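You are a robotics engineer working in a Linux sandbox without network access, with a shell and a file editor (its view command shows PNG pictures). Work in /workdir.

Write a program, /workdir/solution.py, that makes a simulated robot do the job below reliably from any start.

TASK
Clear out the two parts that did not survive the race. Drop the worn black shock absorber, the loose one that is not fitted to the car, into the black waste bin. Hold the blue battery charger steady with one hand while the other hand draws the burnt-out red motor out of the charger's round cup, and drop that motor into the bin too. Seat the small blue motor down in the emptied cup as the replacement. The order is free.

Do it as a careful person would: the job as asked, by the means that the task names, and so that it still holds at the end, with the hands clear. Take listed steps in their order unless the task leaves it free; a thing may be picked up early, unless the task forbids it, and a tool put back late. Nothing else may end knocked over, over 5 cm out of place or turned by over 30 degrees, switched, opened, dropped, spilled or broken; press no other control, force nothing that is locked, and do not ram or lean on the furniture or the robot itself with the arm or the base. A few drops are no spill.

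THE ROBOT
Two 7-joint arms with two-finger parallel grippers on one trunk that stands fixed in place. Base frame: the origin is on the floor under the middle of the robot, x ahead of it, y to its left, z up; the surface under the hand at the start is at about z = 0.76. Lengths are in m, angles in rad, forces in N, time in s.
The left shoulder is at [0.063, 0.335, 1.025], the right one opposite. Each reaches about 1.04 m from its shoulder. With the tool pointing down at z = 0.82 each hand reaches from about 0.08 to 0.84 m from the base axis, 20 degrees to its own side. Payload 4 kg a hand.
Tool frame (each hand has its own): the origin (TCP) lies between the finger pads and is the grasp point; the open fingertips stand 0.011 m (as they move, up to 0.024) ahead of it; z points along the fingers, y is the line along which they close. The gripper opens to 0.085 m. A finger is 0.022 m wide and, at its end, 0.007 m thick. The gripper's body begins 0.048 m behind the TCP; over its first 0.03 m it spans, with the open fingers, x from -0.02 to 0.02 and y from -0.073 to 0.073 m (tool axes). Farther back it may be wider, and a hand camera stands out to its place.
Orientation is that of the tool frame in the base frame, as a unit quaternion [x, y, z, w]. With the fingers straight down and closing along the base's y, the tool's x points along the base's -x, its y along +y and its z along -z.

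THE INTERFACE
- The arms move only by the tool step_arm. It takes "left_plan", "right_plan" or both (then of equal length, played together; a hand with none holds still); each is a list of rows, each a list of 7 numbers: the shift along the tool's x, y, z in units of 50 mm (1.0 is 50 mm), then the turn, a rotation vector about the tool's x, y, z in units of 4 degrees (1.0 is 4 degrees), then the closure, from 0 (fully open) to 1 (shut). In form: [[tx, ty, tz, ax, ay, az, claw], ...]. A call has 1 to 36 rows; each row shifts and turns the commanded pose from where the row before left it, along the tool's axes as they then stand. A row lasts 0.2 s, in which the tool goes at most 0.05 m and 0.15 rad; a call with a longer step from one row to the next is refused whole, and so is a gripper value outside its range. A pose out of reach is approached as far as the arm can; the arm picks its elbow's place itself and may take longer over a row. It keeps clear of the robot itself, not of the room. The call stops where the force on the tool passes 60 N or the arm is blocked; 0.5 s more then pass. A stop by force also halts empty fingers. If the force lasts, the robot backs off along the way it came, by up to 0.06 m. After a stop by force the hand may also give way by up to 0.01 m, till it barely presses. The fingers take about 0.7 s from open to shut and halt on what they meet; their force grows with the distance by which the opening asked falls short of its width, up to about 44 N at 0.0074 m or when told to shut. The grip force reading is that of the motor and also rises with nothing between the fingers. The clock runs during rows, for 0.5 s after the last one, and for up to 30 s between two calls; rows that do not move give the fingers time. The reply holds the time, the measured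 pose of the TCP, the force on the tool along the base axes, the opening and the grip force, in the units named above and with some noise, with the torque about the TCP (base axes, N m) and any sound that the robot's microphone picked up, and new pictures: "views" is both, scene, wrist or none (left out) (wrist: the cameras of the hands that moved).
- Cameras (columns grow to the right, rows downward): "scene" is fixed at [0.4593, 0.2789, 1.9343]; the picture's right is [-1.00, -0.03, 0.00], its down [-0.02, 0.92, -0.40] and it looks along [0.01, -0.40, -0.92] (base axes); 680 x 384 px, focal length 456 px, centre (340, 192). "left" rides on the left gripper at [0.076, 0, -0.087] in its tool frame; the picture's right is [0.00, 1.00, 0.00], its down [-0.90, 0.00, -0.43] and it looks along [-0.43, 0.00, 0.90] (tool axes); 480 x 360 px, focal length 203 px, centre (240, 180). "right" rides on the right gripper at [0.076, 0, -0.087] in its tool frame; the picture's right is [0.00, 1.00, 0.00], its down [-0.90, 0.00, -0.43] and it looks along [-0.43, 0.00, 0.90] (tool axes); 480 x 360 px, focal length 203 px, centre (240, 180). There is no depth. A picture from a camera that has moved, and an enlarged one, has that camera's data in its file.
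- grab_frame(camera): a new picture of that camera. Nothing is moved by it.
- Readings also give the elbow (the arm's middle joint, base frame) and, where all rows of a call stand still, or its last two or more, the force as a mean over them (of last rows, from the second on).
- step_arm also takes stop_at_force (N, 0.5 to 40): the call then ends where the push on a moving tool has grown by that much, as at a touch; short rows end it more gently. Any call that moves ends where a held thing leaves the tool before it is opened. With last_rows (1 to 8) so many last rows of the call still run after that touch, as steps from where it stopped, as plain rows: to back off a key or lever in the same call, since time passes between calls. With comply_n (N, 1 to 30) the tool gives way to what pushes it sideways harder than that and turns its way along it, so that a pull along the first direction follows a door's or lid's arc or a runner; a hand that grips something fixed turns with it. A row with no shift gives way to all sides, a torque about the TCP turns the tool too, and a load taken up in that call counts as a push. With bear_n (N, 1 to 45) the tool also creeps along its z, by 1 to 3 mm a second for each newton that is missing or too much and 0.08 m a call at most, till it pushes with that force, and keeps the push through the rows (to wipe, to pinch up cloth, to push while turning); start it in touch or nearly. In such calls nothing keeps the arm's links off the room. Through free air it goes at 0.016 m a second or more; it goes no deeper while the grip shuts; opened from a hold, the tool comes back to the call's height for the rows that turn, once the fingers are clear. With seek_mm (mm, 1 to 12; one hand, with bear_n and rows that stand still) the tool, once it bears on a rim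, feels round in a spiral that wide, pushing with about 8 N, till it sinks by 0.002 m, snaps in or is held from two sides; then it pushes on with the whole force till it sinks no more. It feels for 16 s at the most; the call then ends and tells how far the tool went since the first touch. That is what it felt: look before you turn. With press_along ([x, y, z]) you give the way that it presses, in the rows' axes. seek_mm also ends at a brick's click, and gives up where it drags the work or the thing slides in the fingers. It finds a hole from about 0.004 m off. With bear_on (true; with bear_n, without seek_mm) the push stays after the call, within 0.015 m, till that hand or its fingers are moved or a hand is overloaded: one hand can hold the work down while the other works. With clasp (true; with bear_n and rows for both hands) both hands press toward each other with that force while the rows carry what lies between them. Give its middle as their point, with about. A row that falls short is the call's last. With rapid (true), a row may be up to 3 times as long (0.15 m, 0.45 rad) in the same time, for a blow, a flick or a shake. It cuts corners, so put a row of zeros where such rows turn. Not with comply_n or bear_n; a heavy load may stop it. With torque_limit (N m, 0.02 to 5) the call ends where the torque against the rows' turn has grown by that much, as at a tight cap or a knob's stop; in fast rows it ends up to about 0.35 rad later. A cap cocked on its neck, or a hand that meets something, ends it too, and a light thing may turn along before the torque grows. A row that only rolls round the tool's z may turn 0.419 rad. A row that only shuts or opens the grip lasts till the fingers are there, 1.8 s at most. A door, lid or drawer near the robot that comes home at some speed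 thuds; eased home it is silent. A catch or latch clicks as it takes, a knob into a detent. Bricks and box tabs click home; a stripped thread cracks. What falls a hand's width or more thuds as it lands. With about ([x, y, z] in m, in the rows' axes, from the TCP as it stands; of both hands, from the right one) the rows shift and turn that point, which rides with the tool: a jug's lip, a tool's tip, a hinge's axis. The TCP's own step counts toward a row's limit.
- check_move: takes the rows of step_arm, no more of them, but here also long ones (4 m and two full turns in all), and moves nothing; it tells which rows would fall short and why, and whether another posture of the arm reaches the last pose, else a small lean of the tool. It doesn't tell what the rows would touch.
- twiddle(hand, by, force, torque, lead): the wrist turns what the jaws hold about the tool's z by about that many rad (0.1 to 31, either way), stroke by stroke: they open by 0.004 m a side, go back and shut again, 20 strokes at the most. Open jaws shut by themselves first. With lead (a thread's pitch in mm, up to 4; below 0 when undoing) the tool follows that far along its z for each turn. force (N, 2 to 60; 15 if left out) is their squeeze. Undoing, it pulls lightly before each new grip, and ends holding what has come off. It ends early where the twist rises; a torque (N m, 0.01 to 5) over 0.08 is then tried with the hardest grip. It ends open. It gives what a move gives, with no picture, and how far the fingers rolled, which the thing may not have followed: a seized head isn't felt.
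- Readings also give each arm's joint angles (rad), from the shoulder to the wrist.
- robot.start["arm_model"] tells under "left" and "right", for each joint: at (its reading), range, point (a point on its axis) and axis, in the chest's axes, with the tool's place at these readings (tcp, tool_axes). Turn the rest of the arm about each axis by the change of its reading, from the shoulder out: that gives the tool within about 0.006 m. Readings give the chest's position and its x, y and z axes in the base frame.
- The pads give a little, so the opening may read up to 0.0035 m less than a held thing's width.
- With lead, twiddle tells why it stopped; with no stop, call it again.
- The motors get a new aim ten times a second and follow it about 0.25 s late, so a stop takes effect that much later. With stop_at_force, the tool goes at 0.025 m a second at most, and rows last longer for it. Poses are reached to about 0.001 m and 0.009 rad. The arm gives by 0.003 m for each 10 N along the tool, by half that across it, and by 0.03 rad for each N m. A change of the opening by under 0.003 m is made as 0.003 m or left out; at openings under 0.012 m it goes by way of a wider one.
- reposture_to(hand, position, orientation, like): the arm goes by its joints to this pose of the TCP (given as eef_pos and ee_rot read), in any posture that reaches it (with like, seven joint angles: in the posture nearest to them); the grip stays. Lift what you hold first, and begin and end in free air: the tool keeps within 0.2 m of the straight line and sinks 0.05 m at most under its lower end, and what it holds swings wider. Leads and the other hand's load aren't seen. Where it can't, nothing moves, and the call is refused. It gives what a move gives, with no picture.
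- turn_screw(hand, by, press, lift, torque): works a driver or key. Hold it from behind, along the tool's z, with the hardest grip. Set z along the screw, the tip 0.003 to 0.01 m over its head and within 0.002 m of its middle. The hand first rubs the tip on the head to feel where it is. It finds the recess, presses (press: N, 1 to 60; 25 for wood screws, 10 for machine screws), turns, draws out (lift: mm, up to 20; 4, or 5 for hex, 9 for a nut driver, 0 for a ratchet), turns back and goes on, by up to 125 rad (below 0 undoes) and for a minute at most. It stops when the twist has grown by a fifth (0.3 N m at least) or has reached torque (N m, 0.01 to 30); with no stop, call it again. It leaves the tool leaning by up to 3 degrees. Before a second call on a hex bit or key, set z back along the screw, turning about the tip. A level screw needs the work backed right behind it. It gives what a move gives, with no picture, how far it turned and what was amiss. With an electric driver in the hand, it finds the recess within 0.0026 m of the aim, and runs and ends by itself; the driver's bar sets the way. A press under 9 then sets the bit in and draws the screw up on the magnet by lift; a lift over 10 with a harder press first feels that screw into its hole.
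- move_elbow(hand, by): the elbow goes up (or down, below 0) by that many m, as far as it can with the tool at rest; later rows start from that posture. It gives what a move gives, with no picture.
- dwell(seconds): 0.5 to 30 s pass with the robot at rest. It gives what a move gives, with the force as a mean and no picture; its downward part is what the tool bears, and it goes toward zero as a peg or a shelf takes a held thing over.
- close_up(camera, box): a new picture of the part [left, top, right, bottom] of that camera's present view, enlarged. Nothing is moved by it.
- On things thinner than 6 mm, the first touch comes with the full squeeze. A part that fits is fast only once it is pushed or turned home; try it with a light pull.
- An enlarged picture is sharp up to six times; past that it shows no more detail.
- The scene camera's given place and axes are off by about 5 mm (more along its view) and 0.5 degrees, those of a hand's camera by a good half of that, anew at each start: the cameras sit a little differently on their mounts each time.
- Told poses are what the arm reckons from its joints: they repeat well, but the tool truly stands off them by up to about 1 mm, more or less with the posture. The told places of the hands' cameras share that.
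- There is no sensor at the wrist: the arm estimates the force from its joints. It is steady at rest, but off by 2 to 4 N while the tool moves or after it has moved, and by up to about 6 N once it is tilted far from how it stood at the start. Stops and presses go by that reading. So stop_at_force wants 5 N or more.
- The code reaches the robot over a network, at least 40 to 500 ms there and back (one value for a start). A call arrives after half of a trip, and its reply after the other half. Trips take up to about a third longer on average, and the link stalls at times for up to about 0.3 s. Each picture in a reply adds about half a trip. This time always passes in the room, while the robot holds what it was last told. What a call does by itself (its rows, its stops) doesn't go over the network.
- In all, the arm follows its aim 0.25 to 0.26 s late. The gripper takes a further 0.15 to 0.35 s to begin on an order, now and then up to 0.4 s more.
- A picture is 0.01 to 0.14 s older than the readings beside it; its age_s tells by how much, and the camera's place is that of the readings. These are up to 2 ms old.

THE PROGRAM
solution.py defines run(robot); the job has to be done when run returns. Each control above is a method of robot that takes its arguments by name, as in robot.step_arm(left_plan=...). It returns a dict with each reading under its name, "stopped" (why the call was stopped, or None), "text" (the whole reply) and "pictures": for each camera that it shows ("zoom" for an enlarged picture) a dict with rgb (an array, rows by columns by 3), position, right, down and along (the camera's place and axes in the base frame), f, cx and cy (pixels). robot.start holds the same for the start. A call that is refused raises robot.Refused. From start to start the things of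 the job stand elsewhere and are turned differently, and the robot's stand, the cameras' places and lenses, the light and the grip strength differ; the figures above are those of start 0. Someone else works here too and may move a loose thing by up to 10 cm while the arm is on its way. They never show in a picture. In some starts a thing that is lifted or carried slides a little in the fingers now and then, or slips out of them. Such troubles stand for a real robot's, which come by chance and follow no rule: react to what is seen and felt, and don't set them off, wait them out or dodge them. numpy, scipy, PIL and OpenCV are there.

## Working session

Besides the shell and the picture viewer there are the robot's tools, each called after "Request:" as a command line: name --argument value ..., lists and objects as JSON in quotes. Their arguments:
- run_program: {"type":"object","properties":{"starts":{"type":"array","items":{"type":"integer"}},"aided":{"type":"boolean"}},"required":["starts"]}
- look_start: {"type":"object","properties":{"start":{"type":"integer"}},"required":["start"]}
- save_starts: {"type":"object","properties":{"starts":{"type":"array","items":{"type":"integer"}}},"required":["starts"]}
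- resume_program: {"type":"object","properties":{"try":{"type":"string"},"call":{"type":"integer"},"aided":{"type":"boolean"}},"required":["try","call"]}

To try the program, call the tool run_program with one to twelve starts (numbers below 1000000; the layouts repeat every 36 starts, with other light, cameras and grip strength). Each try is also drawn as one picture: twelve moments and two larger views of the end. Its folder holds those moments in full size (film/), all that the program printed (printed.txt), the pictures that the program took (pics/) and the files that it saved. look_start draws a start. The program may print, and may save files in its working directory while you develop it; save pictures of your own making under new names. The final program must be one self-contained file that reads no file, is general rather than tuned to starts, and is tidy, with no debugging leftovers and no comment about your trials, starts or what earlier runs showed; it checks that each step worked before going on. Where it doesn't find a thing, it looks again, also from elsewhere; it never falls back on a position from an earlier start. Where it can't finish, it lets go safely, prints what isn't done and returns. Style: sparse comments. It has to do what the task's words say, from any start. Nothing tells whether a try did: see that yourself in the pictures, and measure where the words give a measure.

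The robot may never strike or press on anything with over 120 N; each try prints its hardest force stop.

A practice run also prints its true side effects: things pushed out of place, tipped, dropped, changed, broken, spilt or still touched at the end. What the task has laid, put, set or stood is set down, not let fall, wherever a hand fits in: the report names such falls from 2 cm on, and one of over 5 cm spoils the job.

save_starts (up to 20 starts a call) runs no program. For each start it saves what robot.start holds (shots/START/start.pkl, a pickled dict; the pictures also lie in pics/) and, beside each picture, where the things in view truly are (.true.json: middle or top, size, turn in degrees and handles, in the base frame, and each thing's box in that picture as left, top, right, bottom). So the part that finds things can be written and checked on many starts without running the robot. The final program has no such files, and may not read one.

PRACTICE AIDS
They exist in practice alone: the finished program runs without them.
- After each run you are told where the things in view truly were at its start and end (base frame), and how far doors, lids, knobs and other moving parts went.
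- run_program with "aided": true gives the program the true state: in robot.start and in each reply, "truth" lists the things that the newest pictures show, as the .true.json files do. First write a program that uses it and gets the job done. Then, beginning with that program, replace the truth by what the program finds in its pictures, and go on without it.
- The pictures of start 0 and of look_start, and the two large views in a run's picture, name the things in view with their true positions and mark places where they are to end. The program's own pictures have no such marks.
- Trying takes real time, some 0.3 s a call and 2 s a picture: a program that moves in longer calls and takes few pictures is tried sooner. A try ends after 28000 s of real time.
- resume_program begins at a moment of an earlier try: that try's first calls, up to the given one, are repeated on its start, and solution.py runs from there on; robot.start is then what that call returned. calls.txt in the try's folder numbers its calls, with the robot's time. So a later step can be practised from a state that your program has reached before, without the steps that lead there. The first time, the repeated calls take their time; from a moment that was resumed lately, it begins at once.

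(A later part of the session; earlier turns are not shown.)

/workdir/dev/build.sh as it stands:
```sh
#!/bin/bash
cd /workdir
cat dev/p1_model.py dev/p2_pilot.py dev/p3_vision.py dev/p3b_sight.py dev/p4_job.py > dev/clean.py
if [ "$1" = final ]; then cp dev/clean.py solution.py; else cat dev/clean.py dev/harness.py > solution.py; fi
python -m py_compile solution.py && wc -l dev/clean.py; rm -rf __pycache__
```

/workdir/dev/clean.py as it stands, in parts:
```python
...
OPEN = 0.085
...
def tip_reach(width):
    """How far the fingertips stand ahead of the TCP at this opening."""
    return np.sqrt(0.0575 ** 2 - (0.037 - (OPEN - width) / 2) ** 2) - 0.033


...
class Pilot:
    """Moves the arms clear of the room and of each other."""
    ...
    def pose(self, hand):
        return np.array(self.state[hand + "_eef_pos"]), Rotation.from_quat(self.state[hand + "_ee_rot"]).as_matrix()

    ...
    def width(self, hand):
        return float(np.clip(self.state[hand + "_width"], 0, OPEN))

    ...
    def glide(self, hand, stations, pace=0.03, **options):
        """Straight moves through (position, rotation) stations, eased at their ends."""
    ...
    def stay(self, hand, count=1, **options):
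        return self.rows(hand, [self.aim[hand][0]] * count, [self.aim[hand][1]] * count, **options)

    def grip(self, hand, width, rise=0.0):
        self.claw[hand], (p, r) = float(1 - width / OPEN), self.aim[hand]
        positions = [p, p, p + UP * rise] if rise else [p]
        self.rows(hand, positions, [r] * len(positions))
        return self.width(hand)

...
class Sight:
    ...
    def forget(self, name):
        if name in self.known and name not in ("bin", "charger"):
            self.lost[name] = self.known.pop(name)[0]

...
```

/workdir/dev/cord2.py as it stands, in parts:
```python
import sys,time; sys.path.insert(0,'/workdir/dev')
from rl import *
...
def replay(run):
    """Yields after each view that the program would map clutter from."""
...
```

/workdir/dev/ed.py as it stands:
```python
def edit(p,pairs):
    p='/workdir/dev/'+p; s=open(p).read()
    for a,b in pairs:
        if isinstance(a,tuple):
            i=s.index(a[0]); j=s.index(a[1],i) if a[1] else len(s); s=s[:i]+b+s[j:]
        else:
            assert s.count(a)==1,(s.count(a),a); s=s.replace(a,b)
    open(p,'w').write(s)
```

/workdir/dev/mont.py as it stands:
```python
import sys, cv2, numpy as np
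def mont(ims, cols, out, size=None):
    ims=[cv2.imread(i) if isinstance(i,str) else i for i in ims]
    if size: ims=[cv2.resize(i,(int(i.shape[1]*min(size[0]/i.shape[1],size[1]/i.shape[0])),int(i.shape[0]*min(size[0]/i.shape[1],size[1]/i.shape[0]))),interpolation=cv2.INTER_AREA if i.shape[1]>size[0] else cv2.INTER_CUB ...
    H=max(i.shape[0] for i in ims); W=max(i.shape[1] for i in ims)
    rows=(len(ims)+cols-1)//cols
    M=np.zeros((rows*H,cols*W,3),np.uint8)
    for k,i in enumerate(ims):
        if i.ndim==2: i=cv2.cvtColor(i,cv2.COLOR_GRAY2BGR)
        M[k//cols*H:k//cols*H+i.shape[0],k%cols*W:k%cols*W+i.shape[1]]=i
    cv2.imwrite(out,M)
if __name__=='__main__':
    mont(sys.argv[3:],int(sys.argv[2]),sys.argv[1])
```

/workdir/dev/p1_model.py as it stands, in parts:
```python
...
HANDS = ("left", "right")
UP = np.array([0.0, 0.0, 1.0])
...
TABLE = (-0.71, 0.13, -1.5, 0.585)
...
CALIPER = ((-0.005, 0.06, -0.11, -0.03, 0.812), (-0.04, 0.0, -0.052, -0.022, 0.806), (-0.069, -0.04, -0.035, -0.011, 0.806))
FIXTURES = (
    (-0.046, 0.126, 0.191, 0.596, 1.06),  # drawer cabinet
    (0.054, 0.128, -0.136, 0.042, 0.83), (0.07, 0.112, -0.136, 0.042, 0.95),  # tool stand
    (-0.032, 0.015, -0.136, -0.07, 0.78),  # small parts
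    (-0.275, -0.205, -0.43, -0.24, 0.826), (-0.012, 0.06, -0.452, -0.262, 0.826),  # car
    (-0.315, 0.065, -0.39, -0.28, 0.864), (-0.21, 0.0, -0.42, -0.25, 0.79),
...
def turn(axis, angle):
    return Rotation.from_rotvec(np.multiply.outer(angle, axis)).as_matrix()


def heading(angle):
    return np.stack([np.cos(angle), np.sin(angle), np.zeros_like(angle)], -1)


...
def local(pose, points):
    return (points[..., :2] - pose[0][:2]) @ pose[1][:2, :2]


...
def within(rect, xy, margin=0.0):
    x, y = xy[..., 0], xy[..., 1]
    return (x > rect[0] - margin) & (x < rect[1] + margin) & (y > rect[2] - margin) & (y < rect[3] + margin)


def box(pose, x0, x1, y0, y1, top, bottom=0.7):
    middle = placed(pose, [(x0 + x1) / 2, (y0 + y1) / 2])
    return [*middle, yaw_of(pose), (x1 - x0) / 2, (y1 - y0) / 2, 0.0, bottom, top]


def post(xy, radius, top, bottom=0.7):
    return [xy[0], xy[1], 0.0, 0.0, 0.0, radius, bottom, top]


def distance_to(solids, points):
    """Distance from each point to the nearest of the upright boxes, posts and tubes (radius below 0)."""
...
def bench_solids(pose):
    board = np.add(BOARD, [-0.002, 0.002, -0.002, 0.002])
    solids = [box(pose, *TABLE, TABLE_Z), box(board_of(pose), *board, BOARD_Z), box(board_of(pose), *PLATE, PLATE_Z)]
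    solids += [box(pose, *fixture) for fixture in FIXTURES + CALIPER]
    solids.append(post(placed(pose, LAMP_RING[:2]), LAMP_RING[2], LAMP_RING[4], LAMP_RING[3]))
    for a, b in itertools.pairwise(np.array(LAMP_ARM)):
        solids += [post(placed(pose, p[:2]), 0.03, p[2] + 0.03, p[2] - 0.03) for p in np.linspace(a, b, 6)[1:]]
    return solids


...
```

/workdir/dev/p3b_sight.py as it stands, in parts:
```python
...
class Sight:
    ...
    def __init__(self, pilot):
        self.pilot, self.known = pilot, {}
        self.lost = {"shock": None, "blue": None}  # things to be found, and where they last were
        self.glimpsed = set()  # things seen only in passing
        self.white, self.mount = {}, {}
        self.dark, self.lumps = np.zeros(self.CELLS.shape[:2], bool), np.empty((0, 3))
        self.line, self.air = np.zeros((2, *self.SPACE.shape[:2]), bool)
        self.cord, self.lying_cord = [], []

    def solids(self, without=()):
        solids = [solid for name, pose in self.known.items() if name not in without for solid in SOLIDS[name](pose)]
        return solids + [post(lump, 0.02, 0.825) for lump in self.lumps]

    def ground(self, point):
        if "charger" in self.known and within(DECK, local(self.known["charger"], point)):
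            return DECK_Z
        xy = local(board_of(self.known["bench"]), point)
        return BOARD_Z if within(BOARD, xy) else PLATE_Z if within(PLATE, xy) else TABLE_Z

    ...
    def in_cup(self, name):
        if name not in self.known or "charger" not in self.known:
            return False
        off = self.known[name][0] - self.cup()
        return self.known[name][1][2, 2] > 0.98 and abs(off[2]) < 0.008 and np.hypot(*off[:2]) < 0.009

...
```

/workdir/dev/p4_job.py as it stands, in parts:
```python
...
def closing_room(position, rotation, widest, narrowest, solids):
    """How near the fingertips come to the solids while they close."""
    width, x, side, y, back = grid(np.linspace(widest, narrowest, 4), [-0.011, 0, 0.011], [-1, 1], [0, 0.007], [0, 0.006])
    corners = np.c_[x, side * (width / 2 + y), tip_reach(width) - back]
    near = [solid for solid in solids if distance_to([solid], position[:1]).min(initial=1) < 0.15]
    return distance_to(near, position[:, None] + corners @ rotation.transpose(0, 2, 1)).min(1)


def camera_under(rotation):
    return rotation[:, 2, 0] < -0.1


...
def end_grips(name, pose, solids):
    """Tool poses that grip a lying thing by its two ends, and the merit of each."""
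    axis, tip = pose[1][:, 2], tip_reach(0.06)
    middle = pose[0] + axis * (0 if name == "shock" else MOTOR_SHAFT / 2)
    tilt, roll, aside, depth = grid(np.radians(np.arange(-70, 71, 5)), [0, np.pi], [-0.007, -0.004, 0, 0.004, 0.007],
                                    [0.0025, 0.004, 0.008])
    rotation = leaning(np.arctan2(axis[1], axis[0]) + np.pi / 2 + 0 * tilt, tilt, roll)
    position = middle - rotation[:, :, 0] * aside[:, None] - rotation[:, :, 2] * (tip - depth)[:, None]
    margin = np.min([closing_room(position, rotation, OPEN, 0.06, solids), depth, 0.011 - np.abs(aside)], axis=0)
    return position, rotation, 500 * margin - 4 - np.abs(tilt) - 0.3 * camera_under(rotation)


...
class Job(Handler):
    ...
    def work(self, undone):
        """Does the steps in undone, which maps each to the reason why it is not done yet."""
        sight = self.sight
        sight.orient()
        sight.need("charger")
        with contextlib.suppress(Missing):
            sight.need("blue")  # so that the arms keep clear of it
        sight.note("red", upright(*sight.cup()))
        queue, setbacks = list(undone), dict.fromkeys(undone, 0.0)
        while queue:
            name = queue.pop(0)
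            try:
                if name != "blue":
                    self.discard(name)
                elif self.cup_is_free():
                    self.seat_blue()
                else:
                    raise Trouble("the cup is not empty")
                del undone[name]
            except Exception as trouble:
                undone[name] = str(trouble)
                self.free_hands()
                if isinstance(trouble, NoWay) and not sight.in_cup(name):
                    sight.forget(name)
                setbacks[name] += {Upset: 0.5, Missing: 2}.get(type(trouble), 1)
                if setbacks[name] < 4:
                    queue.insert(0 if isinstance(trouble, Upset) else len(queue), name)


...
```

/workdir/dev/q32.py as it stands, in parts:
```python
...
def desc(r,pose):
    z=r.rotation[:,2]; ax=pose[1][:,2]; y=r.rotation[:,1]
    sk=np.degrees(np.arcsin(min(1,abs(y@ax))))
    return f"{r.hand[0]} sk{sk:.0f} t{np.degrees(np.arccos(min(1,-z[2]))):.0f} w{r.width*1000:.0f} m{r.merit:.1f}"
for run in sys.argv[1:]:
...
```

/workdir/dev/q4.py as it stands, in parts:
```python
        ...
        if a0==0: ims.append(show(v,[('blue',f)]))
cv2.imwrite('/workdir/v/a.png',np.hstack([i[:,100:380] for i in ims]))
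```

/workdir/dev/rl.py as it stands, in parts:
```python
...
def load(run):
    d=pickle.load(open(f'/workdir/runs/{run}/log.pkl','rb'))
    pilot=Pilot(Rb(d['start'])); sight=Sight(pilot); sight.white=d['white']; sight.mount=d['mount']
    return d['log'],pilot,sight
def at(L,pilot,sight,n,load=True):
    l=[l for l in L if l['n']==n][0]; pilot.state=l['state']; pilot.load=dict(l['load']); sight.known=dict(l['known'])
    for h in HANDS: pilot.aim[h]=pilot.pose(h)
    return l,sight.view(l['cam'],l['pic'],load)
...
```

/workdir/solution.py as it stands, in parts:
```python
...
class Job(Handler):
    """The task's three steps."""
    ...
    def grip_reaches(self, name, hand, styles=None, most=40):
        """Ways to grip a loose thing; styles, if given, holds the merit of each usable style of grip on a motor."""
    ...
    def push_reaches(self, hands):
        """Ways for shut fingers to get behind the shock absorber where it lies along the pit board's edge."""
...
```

```bash
cd /workdir/dev; mkdir -p old/v068; cp p*.py old/v068/; grep -n "bench_solids\|SOLIDS\[" p*.py; cat > /tmp/e2.py <<'E'
from ed import edit
edit('p1_model.py',[
('''    solids += [box(pose, *fixture) for fixture in FIXTURES + CALIPER]
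''',''),
])
edit('p3b_sight.py',[
('''        self.cord, self.lying_cord = [], []
''','''        self.cord, self.lying_cord = [], []
        self.trim = 0.0  # how much of the allowance round the bench's other things is given up
'''),
('''        return solids + [post(lump, 0.02, 0.825) for lump in self.lumps]
''','''        solids += [box(self.known["bench"], *part) for part in FIXTURES + CALIPER + self.trim * np.array([1, -1, 1, -1, -1])]
        return solids + [post(lump, 0.02 - self.trim, 0.825 - self.trim) for lump in self.lumps]
'''),
])
E
PYTHONPATH=. python /tmp/e2.py; cd ..; dev/build.sh; cp dev/final_068.py solution.py
cat > dev/q34.py <<'E'
import sys,time,warnings; sys.path.insert(0,'/workdir/dev'); warnings.simplefilter('ignore')
from cord2 import *
name=sys.argv[1]; N=int(sys.argv[2])
for run in sys.argv[3:]:
    run=run.rstrip('/').split('/')[-1]; rng=np.random.default_rng(int(run.split('start')[1])); home={}
    for l,pilot,sight,dt in replay(run):
        for n in ('blue','shock'):
            if n in sight.known and not sight.in_cup(n): home.setdefault(n,sight.known[n])
        if len(home)==2 and 'red' not in sight.known and 'blue' in sight.known and not sight.in_cup('blue'): break
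    if len(home)<2: print(run,'skip'); continue
    job=Job.__new__(Job); job.pilot,job.sight,job.failed=pilot,sight,[]; pilot.busy=None
    pilot.load={h:np.empty((0,5)) for h in HANDS}
    sight.known.pop('red',None); sight.known.pop('shock',None); sight.known['blue']=home['blue']; res=[]; bad=[]
    for _ in range(3000):
        if len(res)>=N: break
        sight.trim=0; sight.known.pop(name,None)
        p=home[name][0]+heading(rng.uniform(0,6.283))*rng.uniform(0.04,0.1)
        if name=='blue':
            foot=p+0.014*heading(np.arange(8)*np.pi/4); R=np.eye(3); rad=0.006
        else:
            R=turn(UP,rng.uniform(-0.5,0.5))@home[name][1]; foot=p+np.outer([-0.02,0,0.02],R[:,2]); rad=0.01
        lv=[sight.ground(f) for f in foot]
        if np.ptp(lv)>0 or lv[0]>0.78 or not within(TABLE,local(sight.known['bench'],p),-0.03): continue
        p[2]=lv[0]+(0 if name=='blue' else 0.008); foot[:,2]=lv[0]+0.004
        if distance_to([s for s in sight.solids() if s[7]>lv[0]+0.002],foot).min()<rad: continue
        sight.known[name]=(p,R)
        for t in (0,0.002,0.004,0.006,9):
            sight.trim=t
            if t==9 or any(job.grip_reaches(name,h) for h in HANDS) or name=='shock' and job.push_reaches(HANDS): break
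        res.append(int(t*1000) if t<1 else 'X')
        if t: bad.append((res[-1],p[:2].round(3).tolist(),local(sight.known['bench'],p).round(3).tolist()))
    print(int(run.split('start')[1])%36,run,''.join(map(str,res)),[b for b in bad if b[0]=='X'],flush=True)
E
export OMP_NUM_THREADS=1 OPENBLAS_NUM_THREADS=1; (timeout 550 python dev/q34.py blue 12 $(ls -d runs/0{29,30}*/) > /tmp/a.txt &  timeout 550 python dev/q34.py blue 12 $(ls -d runs/0{33,34}*/) > /tmp/b.txt; wait); cat /tmp/a.txt /tmp/b.txt | sort -n | cut -c1-220
```

```text
p1_model.py:127:def bench_solids(pose):
p1_model.py:166:SOLIDS = {"bench": bench_solids, "bin": bin_solids, "charger": charger_solids,
p3b_sight.py:38:        solids = [solid for name, pose in self.known.items() if name not in without for solid in SOLIDS[name](pose)]
p3b_sight.py:232:        solids = [solid for name, pose in self.known.items() if name != "bench" for solid in SOLIDS[name](pose)]
1914 dev/clean.py
0 033_start144 000000000000 []
1 033_start145 000000000000 []
2 033_start146 000000060000 []
3 029_start111 000002000000 []
4 029_start112 000000000000 []
4 034_start148 002040200X04 [('X', [1.023, 0.141], [0.084, 0.065])]
5 033_start149 000000000X00 [('X', [0.958, 0.042], [0.068, 0.065])]
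6 029_start114 000000000000 []
6 034_start150 000000000000 []
7 033_start151 000000000000 []
8 029_start116 000000020000 []
8 034_start152 000000000000 []
9 034_start153 000000000000 []
10 034_start154 000000000000 []
11 029_start119 000000000000 []
11 034_start155 000000000000 []
12 029_start120 000000000000 []
13 029_start121 000000000000 []
13 034_start157 000000000000 []
14 029_start122 000000000000 []
15 029_start123 00X00X000000 [('X', [0.97, 0.139], [0.078, 0.064]), ('X', [0.969, 0.141], [0.077, 0.066])]
15 034_start159 020000400000 []
16 029_start124 060000006000 []
17 029_start125 040000000000 []
17 034_start161 00X000000000 [('X', [0.379, -0.091], [0.082, 0.064])]
18 029_start126 000000000000 []
19 030_start127 00X004002060 [('X', [0.958, 0.193], [0.067, 0.066])]
20 030_start128 000020000060 []
21 030_start129 000000000000 []
22 030_start130 0200000000X0 [('X', [0.982, 0.14], [0.09, 0.064])]
23 030_start131 000000000000 []
23 034_start167 000000000000 []
24 030_start132 000000000000 []
25 030_start133 000000000000 []
26 030_start134 00000000X000 [('X', [0.965, 0.191], [0.075, 0.063])]
27 030_start135 000060000000 []
27 033_start171 040000000000 []
27 034_start207 400000000000 []
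28 030_start136 000000000000 []
29 030_start137 000000000000 []
29 033_start173 000220000000 []
30 030_start138 000000000000 []
31 033_start139 000000000000 []
32 033_start140 000000000000 []
33 033_start141 000000000000 []
34 033_start142 000000022000 []
35 033_start143 000000000400 []
35 034_start179 00000X00X200 [('X', [1.087, 0.163], [0.097, 0.087]), ('X', [1.071, 0.199], [0.081, 0.123])]
```

```bash
cd /workdir; export OMP_NUM_THREADS=1 OPENBLAS_NUM_THREADS=1; (timeout 560 python dev/q34.py shock 5 $(ls -d runs/0{29,30}*/) > /tmp/a.txt &  timeout 560 python dev/q34.py shock 5 $(ls -d runs/0{33,34}*/) > /tmp/b.txt; wait); cat /tmp/a.txt /tmp/b.txt | sort -n | cut -c1-220 | sed 's/ \[\]//' | awk '{$2="";print}' | paste -sd'|'
```

```text
0  00000|1  00000|2  00000|3  20000|4  000X0 [('X', [0.966, -0.063], [0.026, -0.142])]|4  00020|5  00000|6  20000|6  00X00 [('X', [0.965, -0.176], [0.025, -0.202])]|7  00000|8  00000|8  00000|9  000X0 [('X', [0.952, -0.189], [0.014, -0.216])]|10  00204|11  00000|11  00000|12  00000|13  00000|13  00000|14  00000|15  00000|15  00260|16  00000|17  00000|17  00000|18  00600|19  00000|20  00000|21  00000|22  00000|23  0X000 [('X', [0.949, -0.186], [0.009, -0.212])]|23  00000|24  00000|25  00060|26  00002|27  00000|27  00000|27  00000|28  00000|29  00000|29  00000|30  00000|31  00000|32  00000|33  00000|34  00000|35  00002|35  0X000 [('X', [0.982, -0.137], [-0.008, -0.213])]
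```

View /workdir/runs/068_start910885/film.png

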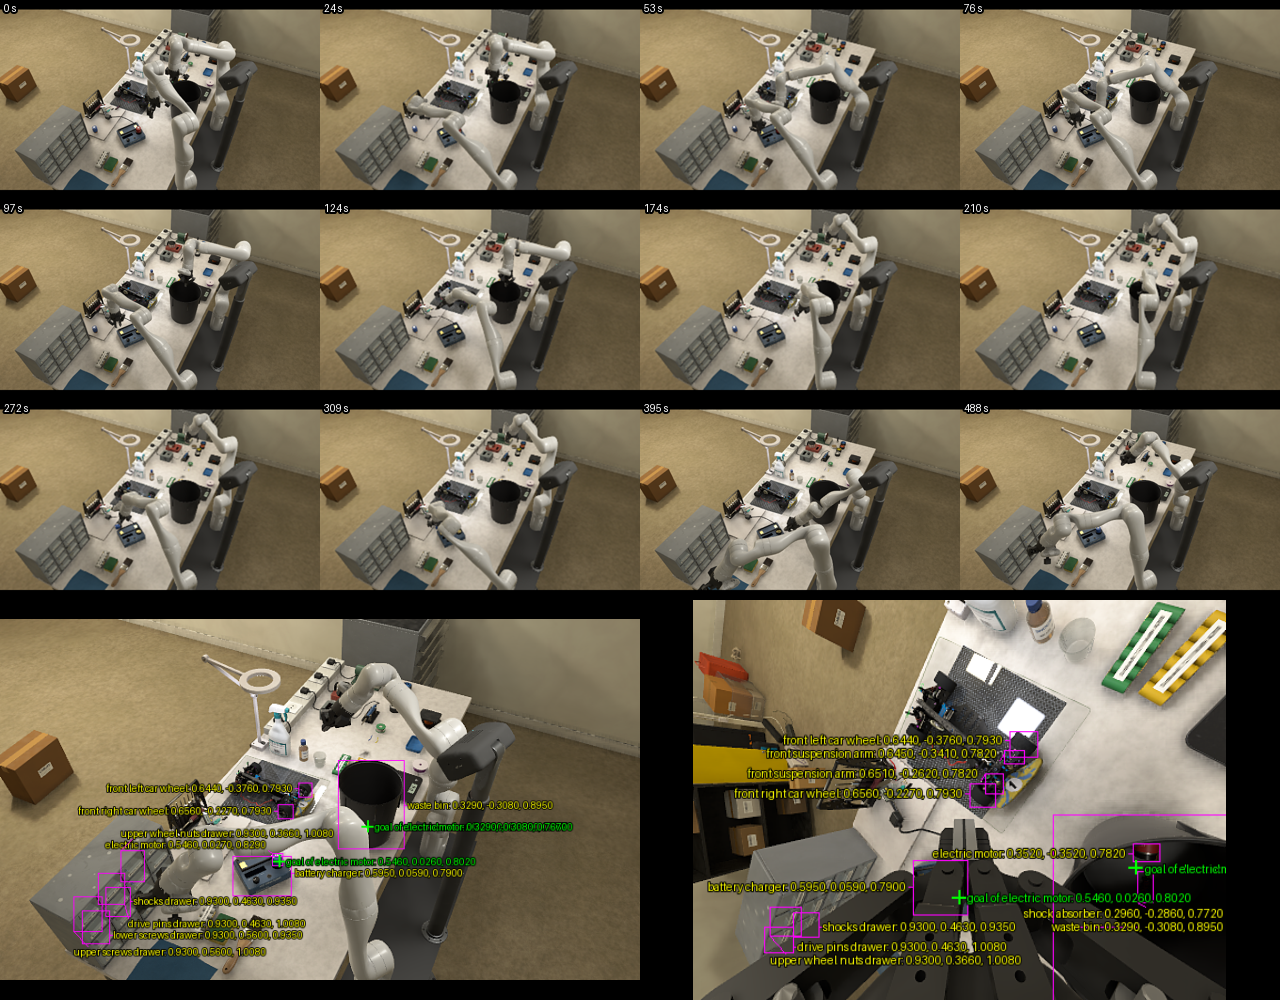

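```bash
cd /workdir/dev; cat > /tmp/e3.py <<'E'
from ed import edit
edit('p4_job.py',[
('''        queue, setbacks = list(undone), dict.fromkeys(undone, 0.0)
        while queue:
            name = queue.pop(0)
''','''        queue, setbacks, blocked = list(undone), dict.fromkeys(undone, 0.0), dict.fromkeys(undone, 0)
        while queue:
            name = queue.pop(0)
            sight.trim = 0.002 * min(blocked[name], 3)
'''),
('''                if isinstance(trouble, NoWay) and not sight.in_cup(name):
                    sight.forget(name)
''','''                if isinstance(trouble, NoWay):
                    blocked[name] += 1
                    if not sight.in_cup(name):
                        sight.forget(name)
'''),
('''if setbacks[name] < 4:''','''if setbacks[name] < 5:'''),
])
E
PYTHONPATH=. python /tmp/e3.py; cd ..; dev/build.sh
```

```text
1917 dev/clean.py
```

Request:
run_program --starts '[911015]'

```text
start 911015: the program ran to its end; ended at 209 s after 112 calls; force stops 0; side effects: none; picture: runs/069_start911015/film.png
truly, at the start (base frame, m): shock absorber middle [0.934, -0.078, 0.781], turned -90.0 degrees; waste bin middle [0.466, -0.209, 0.895], turned -72.0 degrees; battery charger middle [0.665, 0.076, 0.79], turned 8.0 degrees; electric motor middle [0.723, 0.062, 0.829], turned 8.0 degrees; electric motor middle [0.998, 0.159, 0.8], turned -22.0 degrees; charger motor cup top [0.723, 0.061, 0.802], turned 8.0 degrees
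truly, at the end (base frame, m): shock absorber middle [1.004, -0.098, 0.769], turned 6.0 degrees; waste bin middle [0.465, -0.21, 0.895], turned -72.0 degrees; battery charger middle [0.665, 0.076, 0.79], turned 8.0 degrees; electric motor middle [0.421, -0.257, 0.792], turned -29.0 degrees; electric motor middle [0.723, 0.061, 0.829], turned -31.0 degrees; charger motor cup top [0.722, 0.061, 0.802], turned 8.0 degrees
truly, parts that move: charger start key slides from 0 (shut) to 2 (open) mm: -0 at the start, -0 to -0 on the way, -0 at the end; motor shaft turns from 0 (shut) to 360 (open) degrees: -0 at the start, -0.1 to -0 on the way, -0 at the end; motor shaft turns from 0 (shut) to 360 (open) degrees: -0 at the start, -0 to -0 on the way, -0 at the end; motor shaft turns from 0 (shut) to 360 (open) degrees: 0 at the start, 0 to 0 on the way, 0 at the end; upper washers drawer slides from 0 (shut) to 125 (open) mm: 0 at the start, 0 to 0 on the way, 0 at the end; lower washers drawer slides from 0 (shut) to 125 (open) mm: 0 at the start, 0 to 0 on the way, 0 at the end; upper bearings drawer slides from 0 (shut) to 125 (open) mm: 0 at the start, 0 to 0 on the way, 0 at the end; charger mode dial turns from 0 (shut) to 120 (open) degrees: 0 at the start, 0 to 0 on the way, 0 at the end
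Not done: the shock absorber is not in the bin (no hand can get at the shock absorber).
```

```bash
cd /workdir; cp dev/final_068.py solution.py; grep -n -A200 "discard shock" runs/069_start911015/dbg.txt | cut -c1-130 | grep -v "look_down_on\|-> left\|-> right" | head -48; cat > dev/grid.py <<'E'
"""grid.py RUN n n ... : logged pictures by their dbg numbers"""
import sys,pickle,cv2,numpy as np
L={l['n']:l for l in pickle.load(open(f'/workdir/runs/{sys.argv[1]}/log.pkl','rb'))['log']}
ims=[]
for n in map(int,sys.argv[2:]):
    im=cv2.resize(np.ascontiguousarray(L[n]['pic']['rgb'][:,:,::-1]),(480,360)); cv2.putText(im,f"{n} t={L[n]['state']['t']:.0f}",(3,14),0,0.5,(0,255,255),1); ims.append(im)
while len(ims)%3: ims.append(ims[0]*0)
cv2.imwrite('/workdir/v/a.png',np.vstack([np.hstack(ims[i:i+3]) for i in range(0,len(ims),3)]))
E
```

```text
35:discard shock t=95
36- pick_up shock t=95
37-  close_in shock t=95
38-   come_to l [0.925 -0.075 0.795] az-5 t60 w85 m-2.8 t=95
39-   = shock pic20 [0.934 -0.077 0.781] ax[-0.14 -0.99 0.00]
40-   come_to l [0.924 -0.075 0.795] az-8 t60 w85 m-2.5 t=111
41-  pinch l [0.924 -0.075 0.795] az-8 t60 w85 m-2.5 t=116
42-   !! Trouble the grip missed the shock absorber
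43-seat_blue  t=127
44- pick_up blue t=127
45-  close_in blue t=127
46-   come_to l [0.991 0.160 0.819] az0 t50 w60 m1.3 t=127
47-   = blue pic24 [0.998 0.160 0.800] ax[0.00 0.00 1.00]
48-   lumps 7 [0.920 0.040 0.795] [0.948 0.048 0.795] cords 73
49-   come_to l [0.991 0.160 0.819] az0 t50 w60 m1.4 t=139
50-  pinch l [0.991 0.160 0.819] az0 t50 w60 m1.4 t=144
51-   -> width 0.0356
52- hover  t=153
53-  carry  t=153
54-   -> [0.716 0.062 0.908] tilt 50
55- lower_into_cup  t=158
56-  in_hand  t=158
57-   -> pic28 moved [-0.1 -0.1 -0.7] [0.723 0.061 0.889] ax[0.00 0.00 1.00]
58-  # step_arm 164.2 ["stopped in row 8 (left hand): the force on the tool changed by as much as was asked; the commanded pose no
59-  -> True base [0.7236 0.0604 0.8021] F[-0.2 0.4 -1.9]
60- = blue pic29 [0.724 0.061 0.829] ax[-0.00 0.00 1.00]
61- = charger pic31 [0.666 0.077 0.800] yaw8
62- = blue pic32 [0.725 0.061 0.827] ax[0.00 0.00 1.00]
63:discard shock t=167
64- pick_up shock t=167
65-  close_in shock t=167
66-   come_to l [0.924 -0.075 0.795] az-8 t60 w85 m-4.6 t=167
67-   = shock pic34 [1.003 -0.095 0.768] ax[1.00 0.03 0.00]
68-   lumps 5 [0.924 0.040 0.795] [0.948 0.048 0.795] cords 72
69-   !! NoWay no hand can get at the shock absorber
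70-  push_out  t=178
71-   close_in shock t=178
72-    !! NoWay no hand can get at the shock absorber
73-forget shock pic34
74:discard shock t=178
75- search shock t=178
78-  = shock pic37 [1.003 -0.096 0.768] ax[1.00 0.07 0.00]
79-  lumps 9 [0.920 0.040 0.795] [0.936 0.060 0.795] cords 70
80- pick_up shock t=190
81-  close_in shock t=190
82-   !! NoWay no hand can get at the shock absorber
83-  push_out  t=190
84-   close_in shock t=190
```

```bash
cd /workdir; python dev/grid.py 069_start911015 20 21 22 23 33 34; sed -n 55,75p runs/069_start911015/calls.txt | awk '{printf "%s:%s:%s ",$1,$2,$4}'; python - <<'E'
import sys; sys.path.insert(0,'/workdir/dev')
from rl import *
L,pilot,sight=load('069_start911015')
for n in (20,21,22):
    l,v=at(L,pilot,sight,n); print(n,l['state']['left_eef_pos'],l['known'].get('shock',[0])[0],l['known']['bench'][0])
print(sight.mount)
E
```

```text
55:111.2:step_arm 56:111.5:grab_frame 57:111.9:close_up 58:114.9:reposture_to 59:115.8:step_arm 60:116.1:grab_frame 61:118.4:step_arm 62:118.7:grab_frame 63:121.2:step_arm 64:123.5:step_arm 65:125.5:step_arm 66:127.2:step_arm 67:132.3:step_arm 68:134.7:reposture_to 69:138.1:reposture_to 70:139.1:step_arm 71:139.3:grab_frame 72:139.7:close_up 73:143.8:step_arm 74:144.0:grab_frame 75:146.5:step_arm 20 [0.8599, -0.0691, 0.8328] [ 0.93526939 -0.07589641  0.781     ] [0.99  0.078 0.76 ]
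21 [0.8593, -0.0658, 0.8327] [ 0.93438228 -0.07662025  0.781     ] [0.99  0.078 0.76 ]
22 [0.8894, -0.0701, 0.8157] [ 0.93438228 -0.07662025  0.781     ] [0.989 0.078 0.76 ]
{'left': array([-1.40066e-03,  1.96000e-06,  1.54856e-03]), 'right': array([-0.00172176, -0.00119764, -0.0010399 ])}
```

View /workdir/v/a.png

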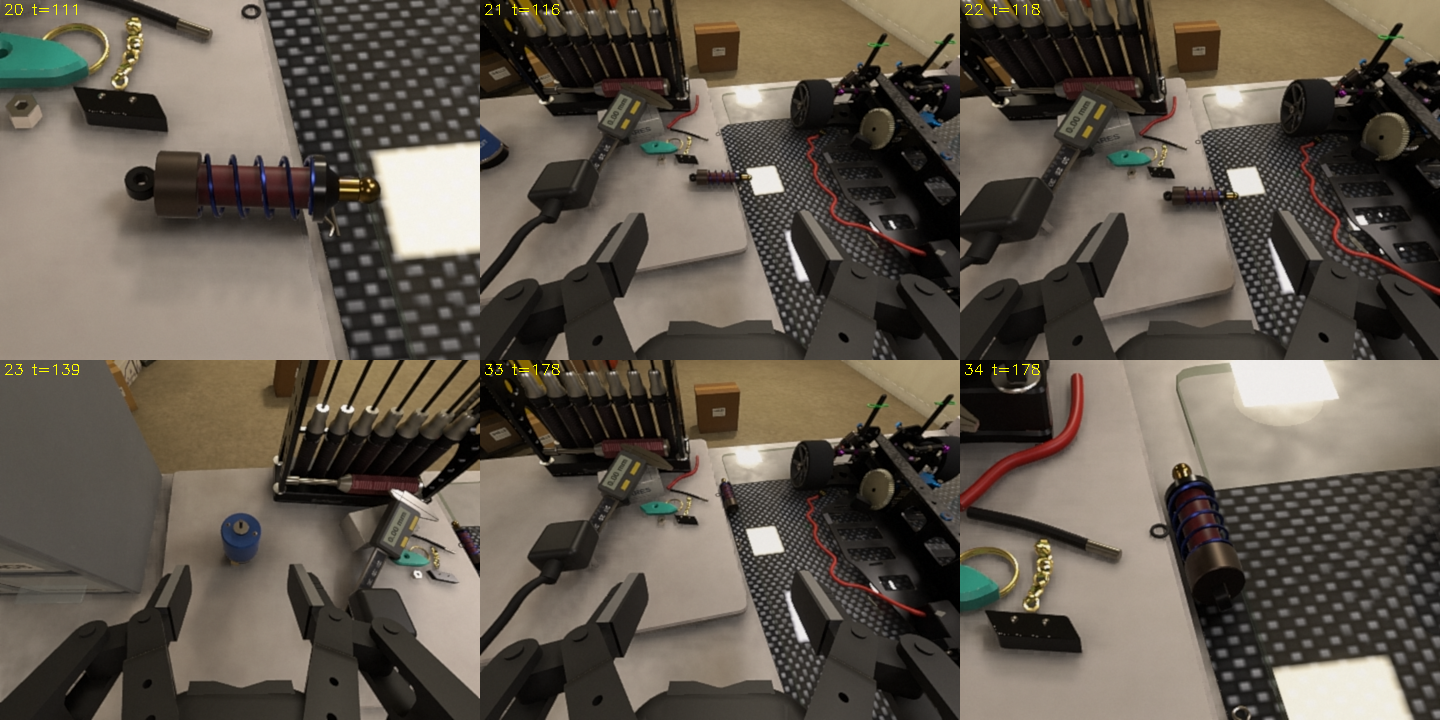

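```bash
cd /workdir; cat > dev/exp_end.py <<'E'


def run(robot):
    pilot = Pilot(robot); h = "left"
    p, r = pilot.pose(h)
    middle = np.array([0.93438, -0.07662, 0.781])
    tip = tip_reach(0.06)
    for depth, side in TESTS:
        goal = middle + r[:, 0] * (0.011 - side / 1000) - r[:, 2] * (tip - depth / 1000)
        pilot.glide(h, [(goal, r)], 0.02, stop_at_force=9)
        off = pilot.pose(h)[0] - goal
        w = pilot.grip(h, 0, 0.008)
        pilot.stay(h, 5)
        print(depth, side, "off", (off * 1000).round(1), "width", round(w, 4), round(pilot.width(h), 4))
        if pilot.width(h) < 0.05:
            break
        pilot.glide(h, [(goal, r)], 0.01)
        pilot.grip(h, OPEN)
        pilot.glide(h, [(goal - r[:, 2] * 0.04, r)], 0.02)
E
(cat dev/clean.py; echo "TESTS=[(2.5,4),(2.5,4)]"; cat dev/exp_end.py) > solution.py
```

```text
(no output)
```

Request:
resume_program --try "069_start911015" --call 62

```text
start 911015: the program ran to its end; ended at 139 s after 12 calls; force stops 0; side effects: none; picture: runs/070_start911015/film.png
truly, at the start (base frame, m): shock absorber middle [0.934, -0.078, 0.781], turned -90.0 degrees; waste bin middle [0.466, -0.209, 0.895], turned -72.0 degrees; battery charger middle [0.665, 0.076, 0.79], turned 8.0 degrees; electric motor middle [0.723, 0.062, 0.829], turned 8.0 degrees; electric motor middle [0.998, 0.159, 0.8], turned -22.0 degrees; charger motor cup top [0.723, 0.061, 0.802], turned 8.0 degrees
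truly, at the end (base frame, m): shock absorber middle [0.935, -0.077, 0.781], turned -89.0 degrees; waste bin middle [0.465, -0.21, 0.895], turned -72.0 degrees; battery charger middle [0.665, 0.076, 0.79], turned 8.0 degrees; electric motor middle [0.421, -0.257, 0.792], turned -29.0 degrees; electric motor middle [0.998, 0.159, 0.8], turned -22.0 degrees; charger motor cup top [0.722, 0.061, 0.802], turned 8.0 degrees; wire connector middle [0.966, -0.046, 0.776], turned -90.0 degrees; wheel hex spacer middle [0.968, -0.021, 0.776], turned -90.0 degrees; key ring middle [0.988, -0.024, 0.777], turned -90.0 degrees; tinned wire offcut middle [1.004, -0.051, 0.775], turned -90.0 degrees; charger plug middle [0.927, 0.047, 0.794], turned -90.0 degrees; servo lead middle [0.915, -0.19, 0.769]; digital caliper middle [0.983, 0.013, 0.797], turned -89.0 degrees; small sealed box middle [1.019, 0.011, 0.786], turned -90.0 degrees; silicone wire offcut middle [1.045, -0.051, 0.775]; front right car wheel middle [0.756, -0.177, 0.793], turned to -0.0 degrees (shut 0.0, open 360.0)
truly, parts that move: charger start key slides from 0 (shut) to 2 (open) mm: -0 at the start, -0 to -0 on the way, -0 at the end; upper washers drawer slides from 0 (shut) to 125 (open) mm: 0 at the start, 0 to 0 on the way, 0 at the end; lower washers drawer slides from 0 (shut) to 125 (open) mm: 0 at the start, 0 to 0 on the way, 0 at the end; upper bearings drawer slides from 0 (shut) to 125 (open) mm: 0 at the start, 0 to 0 on the way, 0 at the end; charger mode dial turns from 0 (shut) to 120 (open) degrees: 0 at the start, 0 to 0 on the way, 0 at the end; front right car wheel turns from 0 (shut) to 360 (open) degrees: -0 at the start, -0 to -0 on the way, -0 at the end; front suspension arm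 turns from 0 (shut) to 6 (open) degrees: -0 at the start, -0 to -0 on the way, -0 at the end; front suspension arm turns from 0 (shut) to 6 (open) degrees: -0 at the start, -0 to -0 on the way, -0 at the end
2.5 4 off [-0.2 -0.1  0.1] width 0.0612 0.0612
2.5 4 off [ 0.4 -0.5  1.1] width 0.0612 0.0612
```

```bash
cd /workdir; (cat dev/clean.py; echo "TESTS=[(7,4),(5.5,5),(5.5,4),(5.5,3),(5.5,2),(4.5,4),(3.5,4),(2.5,4),(1.5,4),(0.5,4)]"; cat dev/exp_end.py) > solution.py
```

```text
(no output)
```

Request:
resume_program --try "069_start911015" --call 62

```text
start 911015: the program ran to its end; ended at 200 s after 45 calls; force stops 0; side effects: none; picture: runs/071_start911015/film.png
truly, at the start (base frame, m): shock absorber middle [0.934, -0.078, 0.781], turned -90.0 degrees; waste bin middle [0.466, -0.209, 0.895], turned -72.0 degrees; battery charger middle [0.665, 0.076, 0.79], turned 8.0 degrees; electric motor middle [0.723, 0.062, 0.829], turned 8.0 degrees; electric motor middle [0.998, 0.159, 0.8], turned -22.0 degrees; charger motor cup top [0.723, 0.061, 0.802], turned 8.0 degrees
truly, at the end (base frame, m): shock absorber middle [0.961, -0.108, 0.777], turned -67.0 degrees; waste bin middle [0.465, -0.21, 0.895], turned -72.0 degrees; battery charger middle [0.665, 0.076, 0.79], turned 8.0 degrees; electric motor middle [0.421, -0.257, 0.792], turned -29.0 degrees; electric motor middle [0.998, 0.159, 0.8], turned -22.0 degrees; charger motor cup top [0.722, 0.061, 0.802], turned 8.0 degrees; wire connector middle [0.966, -0.046, 0.776], turned -90.0 degrees; wheel hex spacer middle [0.968, -0.021, 0.776], turned -90.0 degrees; key ring middle [0.988, -0.024, 0.777], turned -90.0 degrees; tinned wire offcut middle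 [1.004, -0.051, 0.775], turned -90.0 degrees; digital caliper middle [0.982, 0.013, 0.797], turned -90.0 degrees; servo lead middle [0.915, -0.19, 0.769]; charger plug middle [0.927, 0.047, 0.794], turned -90.0 degrees; silicone wire offcut middle [1.045, -0.051, 0.775]; small sealed box middle [1.019, 0.011, 0.786], turned -90.0 degrees; rear right car wheel middle [1.013, -0.196, 0.793], turned to -0.0 degrees (shut 0.0, open 360.0)
truly, parts that move: front right car wheel turns from 0 (shut) to 360 (open) degrees: -0 at the start, -0 to -0 on the way, -0 at the end; rear right car wheel turns from 0 (shut) to 360 (open) degrees: -0 at the start, -0 to -0 on the way, -0 at the end
7 4 off [-0.1 -0.   0.2] width 0.0612 0.0612
5.5 5 off [ 0.3 -0.1  0.3] width 0.0612 0.0612
5.5 4 off [-0.3 -0.2 -0.1] width 0.0612 0.0612
5.5 3 off [-0.6 -0.5  0.2] width 0.0612 0.0612
5.5 2 off [-0.4  0.3 -0.6] width 0.0612 0.0612
4.5 4 off [-0.7 -0.1  0.3] width 0.0612 0.0612
3.5 4 off [-0.4 -0.5 -0.5] width 0.0612 0.0612
2.5 4 off [-0.5  0.1  0.8] width 0.0 0.0
```

```bash
cd /workdir/dev; cat > /tmp/e4.py <<'E'
from ed import edit
edit('p4_job.py',[
('''[-0.007, -0.004, 0, 0.004, 0.007],
                                    [0.0025, 0.004, 0.008])''','''np.array([-8, -7, -4, 0, 4, 7, 8]) / 1000,
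                                    [0.005, 0.007, 0.01])'''),
('''    margin = np.min([closing_room(position, rotation, OPEN, 0.06, solids), depth, 0.011 - np.abs(aside)], axis=0)
    return position, rotation, 500 * margin - 4 - np.abs(tilt) - 0.3 * camera_under(rotation)
''','''    room = closing_room(position, rotation, OPEN, 0.06, solids)
    margin = np.min([room + 0.003, depth - 0.0025, 0.012 - np.abs(aside)], axis=0)  # a shallow grip squirts it out
    return position, rotation, 500 * margin - 4.4 - np.abs(tilt) - 0.3 * camera_under(rotation)
'''),
])
E
PYTHONPATH=. python /tmp/e4.py; cd ..; dev/build.sh final
sed -i 's/w{r.width\*1000:.0f} m{r.merit:.1f}"/w{r.width*1000:.0f} m{r.merit:.1f}"+(f" d{1000*(tip_reach(0.06)-(pose[0]-r.position)@z):.1f} s{11-1000*abs((pose[0]-r.position)@r.rotation[:,0]):.0f}" if r.width>0.08 else "")/' dev/q32.py
(python dev/q32.py 033_start143 034_start179 056_start900035 069_start911015 034_start157 > /tmp/a.txt &  python dev/q32.py 034_start167 065_start900059 065_start900095 029_start121 034_start148 030_start133 > /tmp/b.txt; wait); cat /tmp/a.txt /tmp/b.txt
```

```text
1918 dev/clean.py
35 033_start143 [-0.057 -0.154] l sk90 t60 w85 m-2.4 d7.0 s4 | l sk90 t60 w85 m-2.3 d7.0 s4 | l sk90 t60 w85 m-2.5 d7.0 s4
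35 034_start179 [-0.055 -0.154] l sk90 t60 w85 m-2.2 d7.0 s4 | l sk90 t60 w85 m-2.3 d7.0 s4 | l sk90 t60 w85 m-2.2 d7.0 s4
35 056_start900035 [-0.054 -0.155] l sk90 t60 w85 m-2.2 d7.0 s4 | l sk90 t60 w85 m-2.2 d7.0 s4 | l sk90 t60 w85 m-2.4 d7.0 s4
35 069_start911015 [-0.056 -0.155] l sk90 t60 w85 m-2.2 d7.0 s4 | l sk90 t60 w85 m-2.2 d7.0 s4 | l sk90 t60 w85 m-2.2 d7.0 s4
13 034_start157 [-0.056 -0.155] l sk90 t40 w85 m-1.8 d7.0 s3 | l sk90 t45 w85 m-1.6 d7.0 s3 | l sk90 t45 w85 m-1.8 d7.0 s3
23 034_start167 [-0.054 -0.154] l sk90 t55 w85 m-1.9 d7.0 s3 | l sk90 t55 w85 m-1.9 d7.0 s3 | l sk90 t50 w85 m-2.1 d7.0 s3
23 065_start900059 [-0.053 -0.153] r sk40 t45 w46 m-3.2 | r sk35 t45 w36 m-1.3 | r sk40 t45 w46 m-2.8
23 065_start900095 [-0.055 -0.154] r sk35 t45 w36 m-1.9 | r sk40 t45 w46 m-3.7 | r sk35 t45 w36 m-2.8
13 029_start121 [-0.055 -0.153] r sk40 t45 w46 m-2.7 | r sk40 t40 w46 m-2.3 | r sk45 t40 w46 m-4.3
4 034_start148 [-0.055 -0.154] r sk35 t40 w36 m-1.3 | l sk90 t50 w85 m-2.3 d7.0 s3 | l sk90 t45 w85 m-2.4 d7.0 s3
25 030_start133 [-0.055 -0.154] r sk35 t40 w36 m-1.7 | r sk35 t40 w36 m-3.4 | r sk35 t40 w36 m-1.7
```

```bash
cd /workdir; cmp solution.py dev/clean.py && cp solution.py dev/final_072.py; python - <<'E'
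print([910008+36*(40+i)+L for i,L in enumerate([35,13,35,23,35,4,35,15,13,17,2,29])])
E
```

```text
[911483, 911497, 911555, 911579, 911627, 911632, 911699, 911715, 911749, 911789, 911810, 911873]
```

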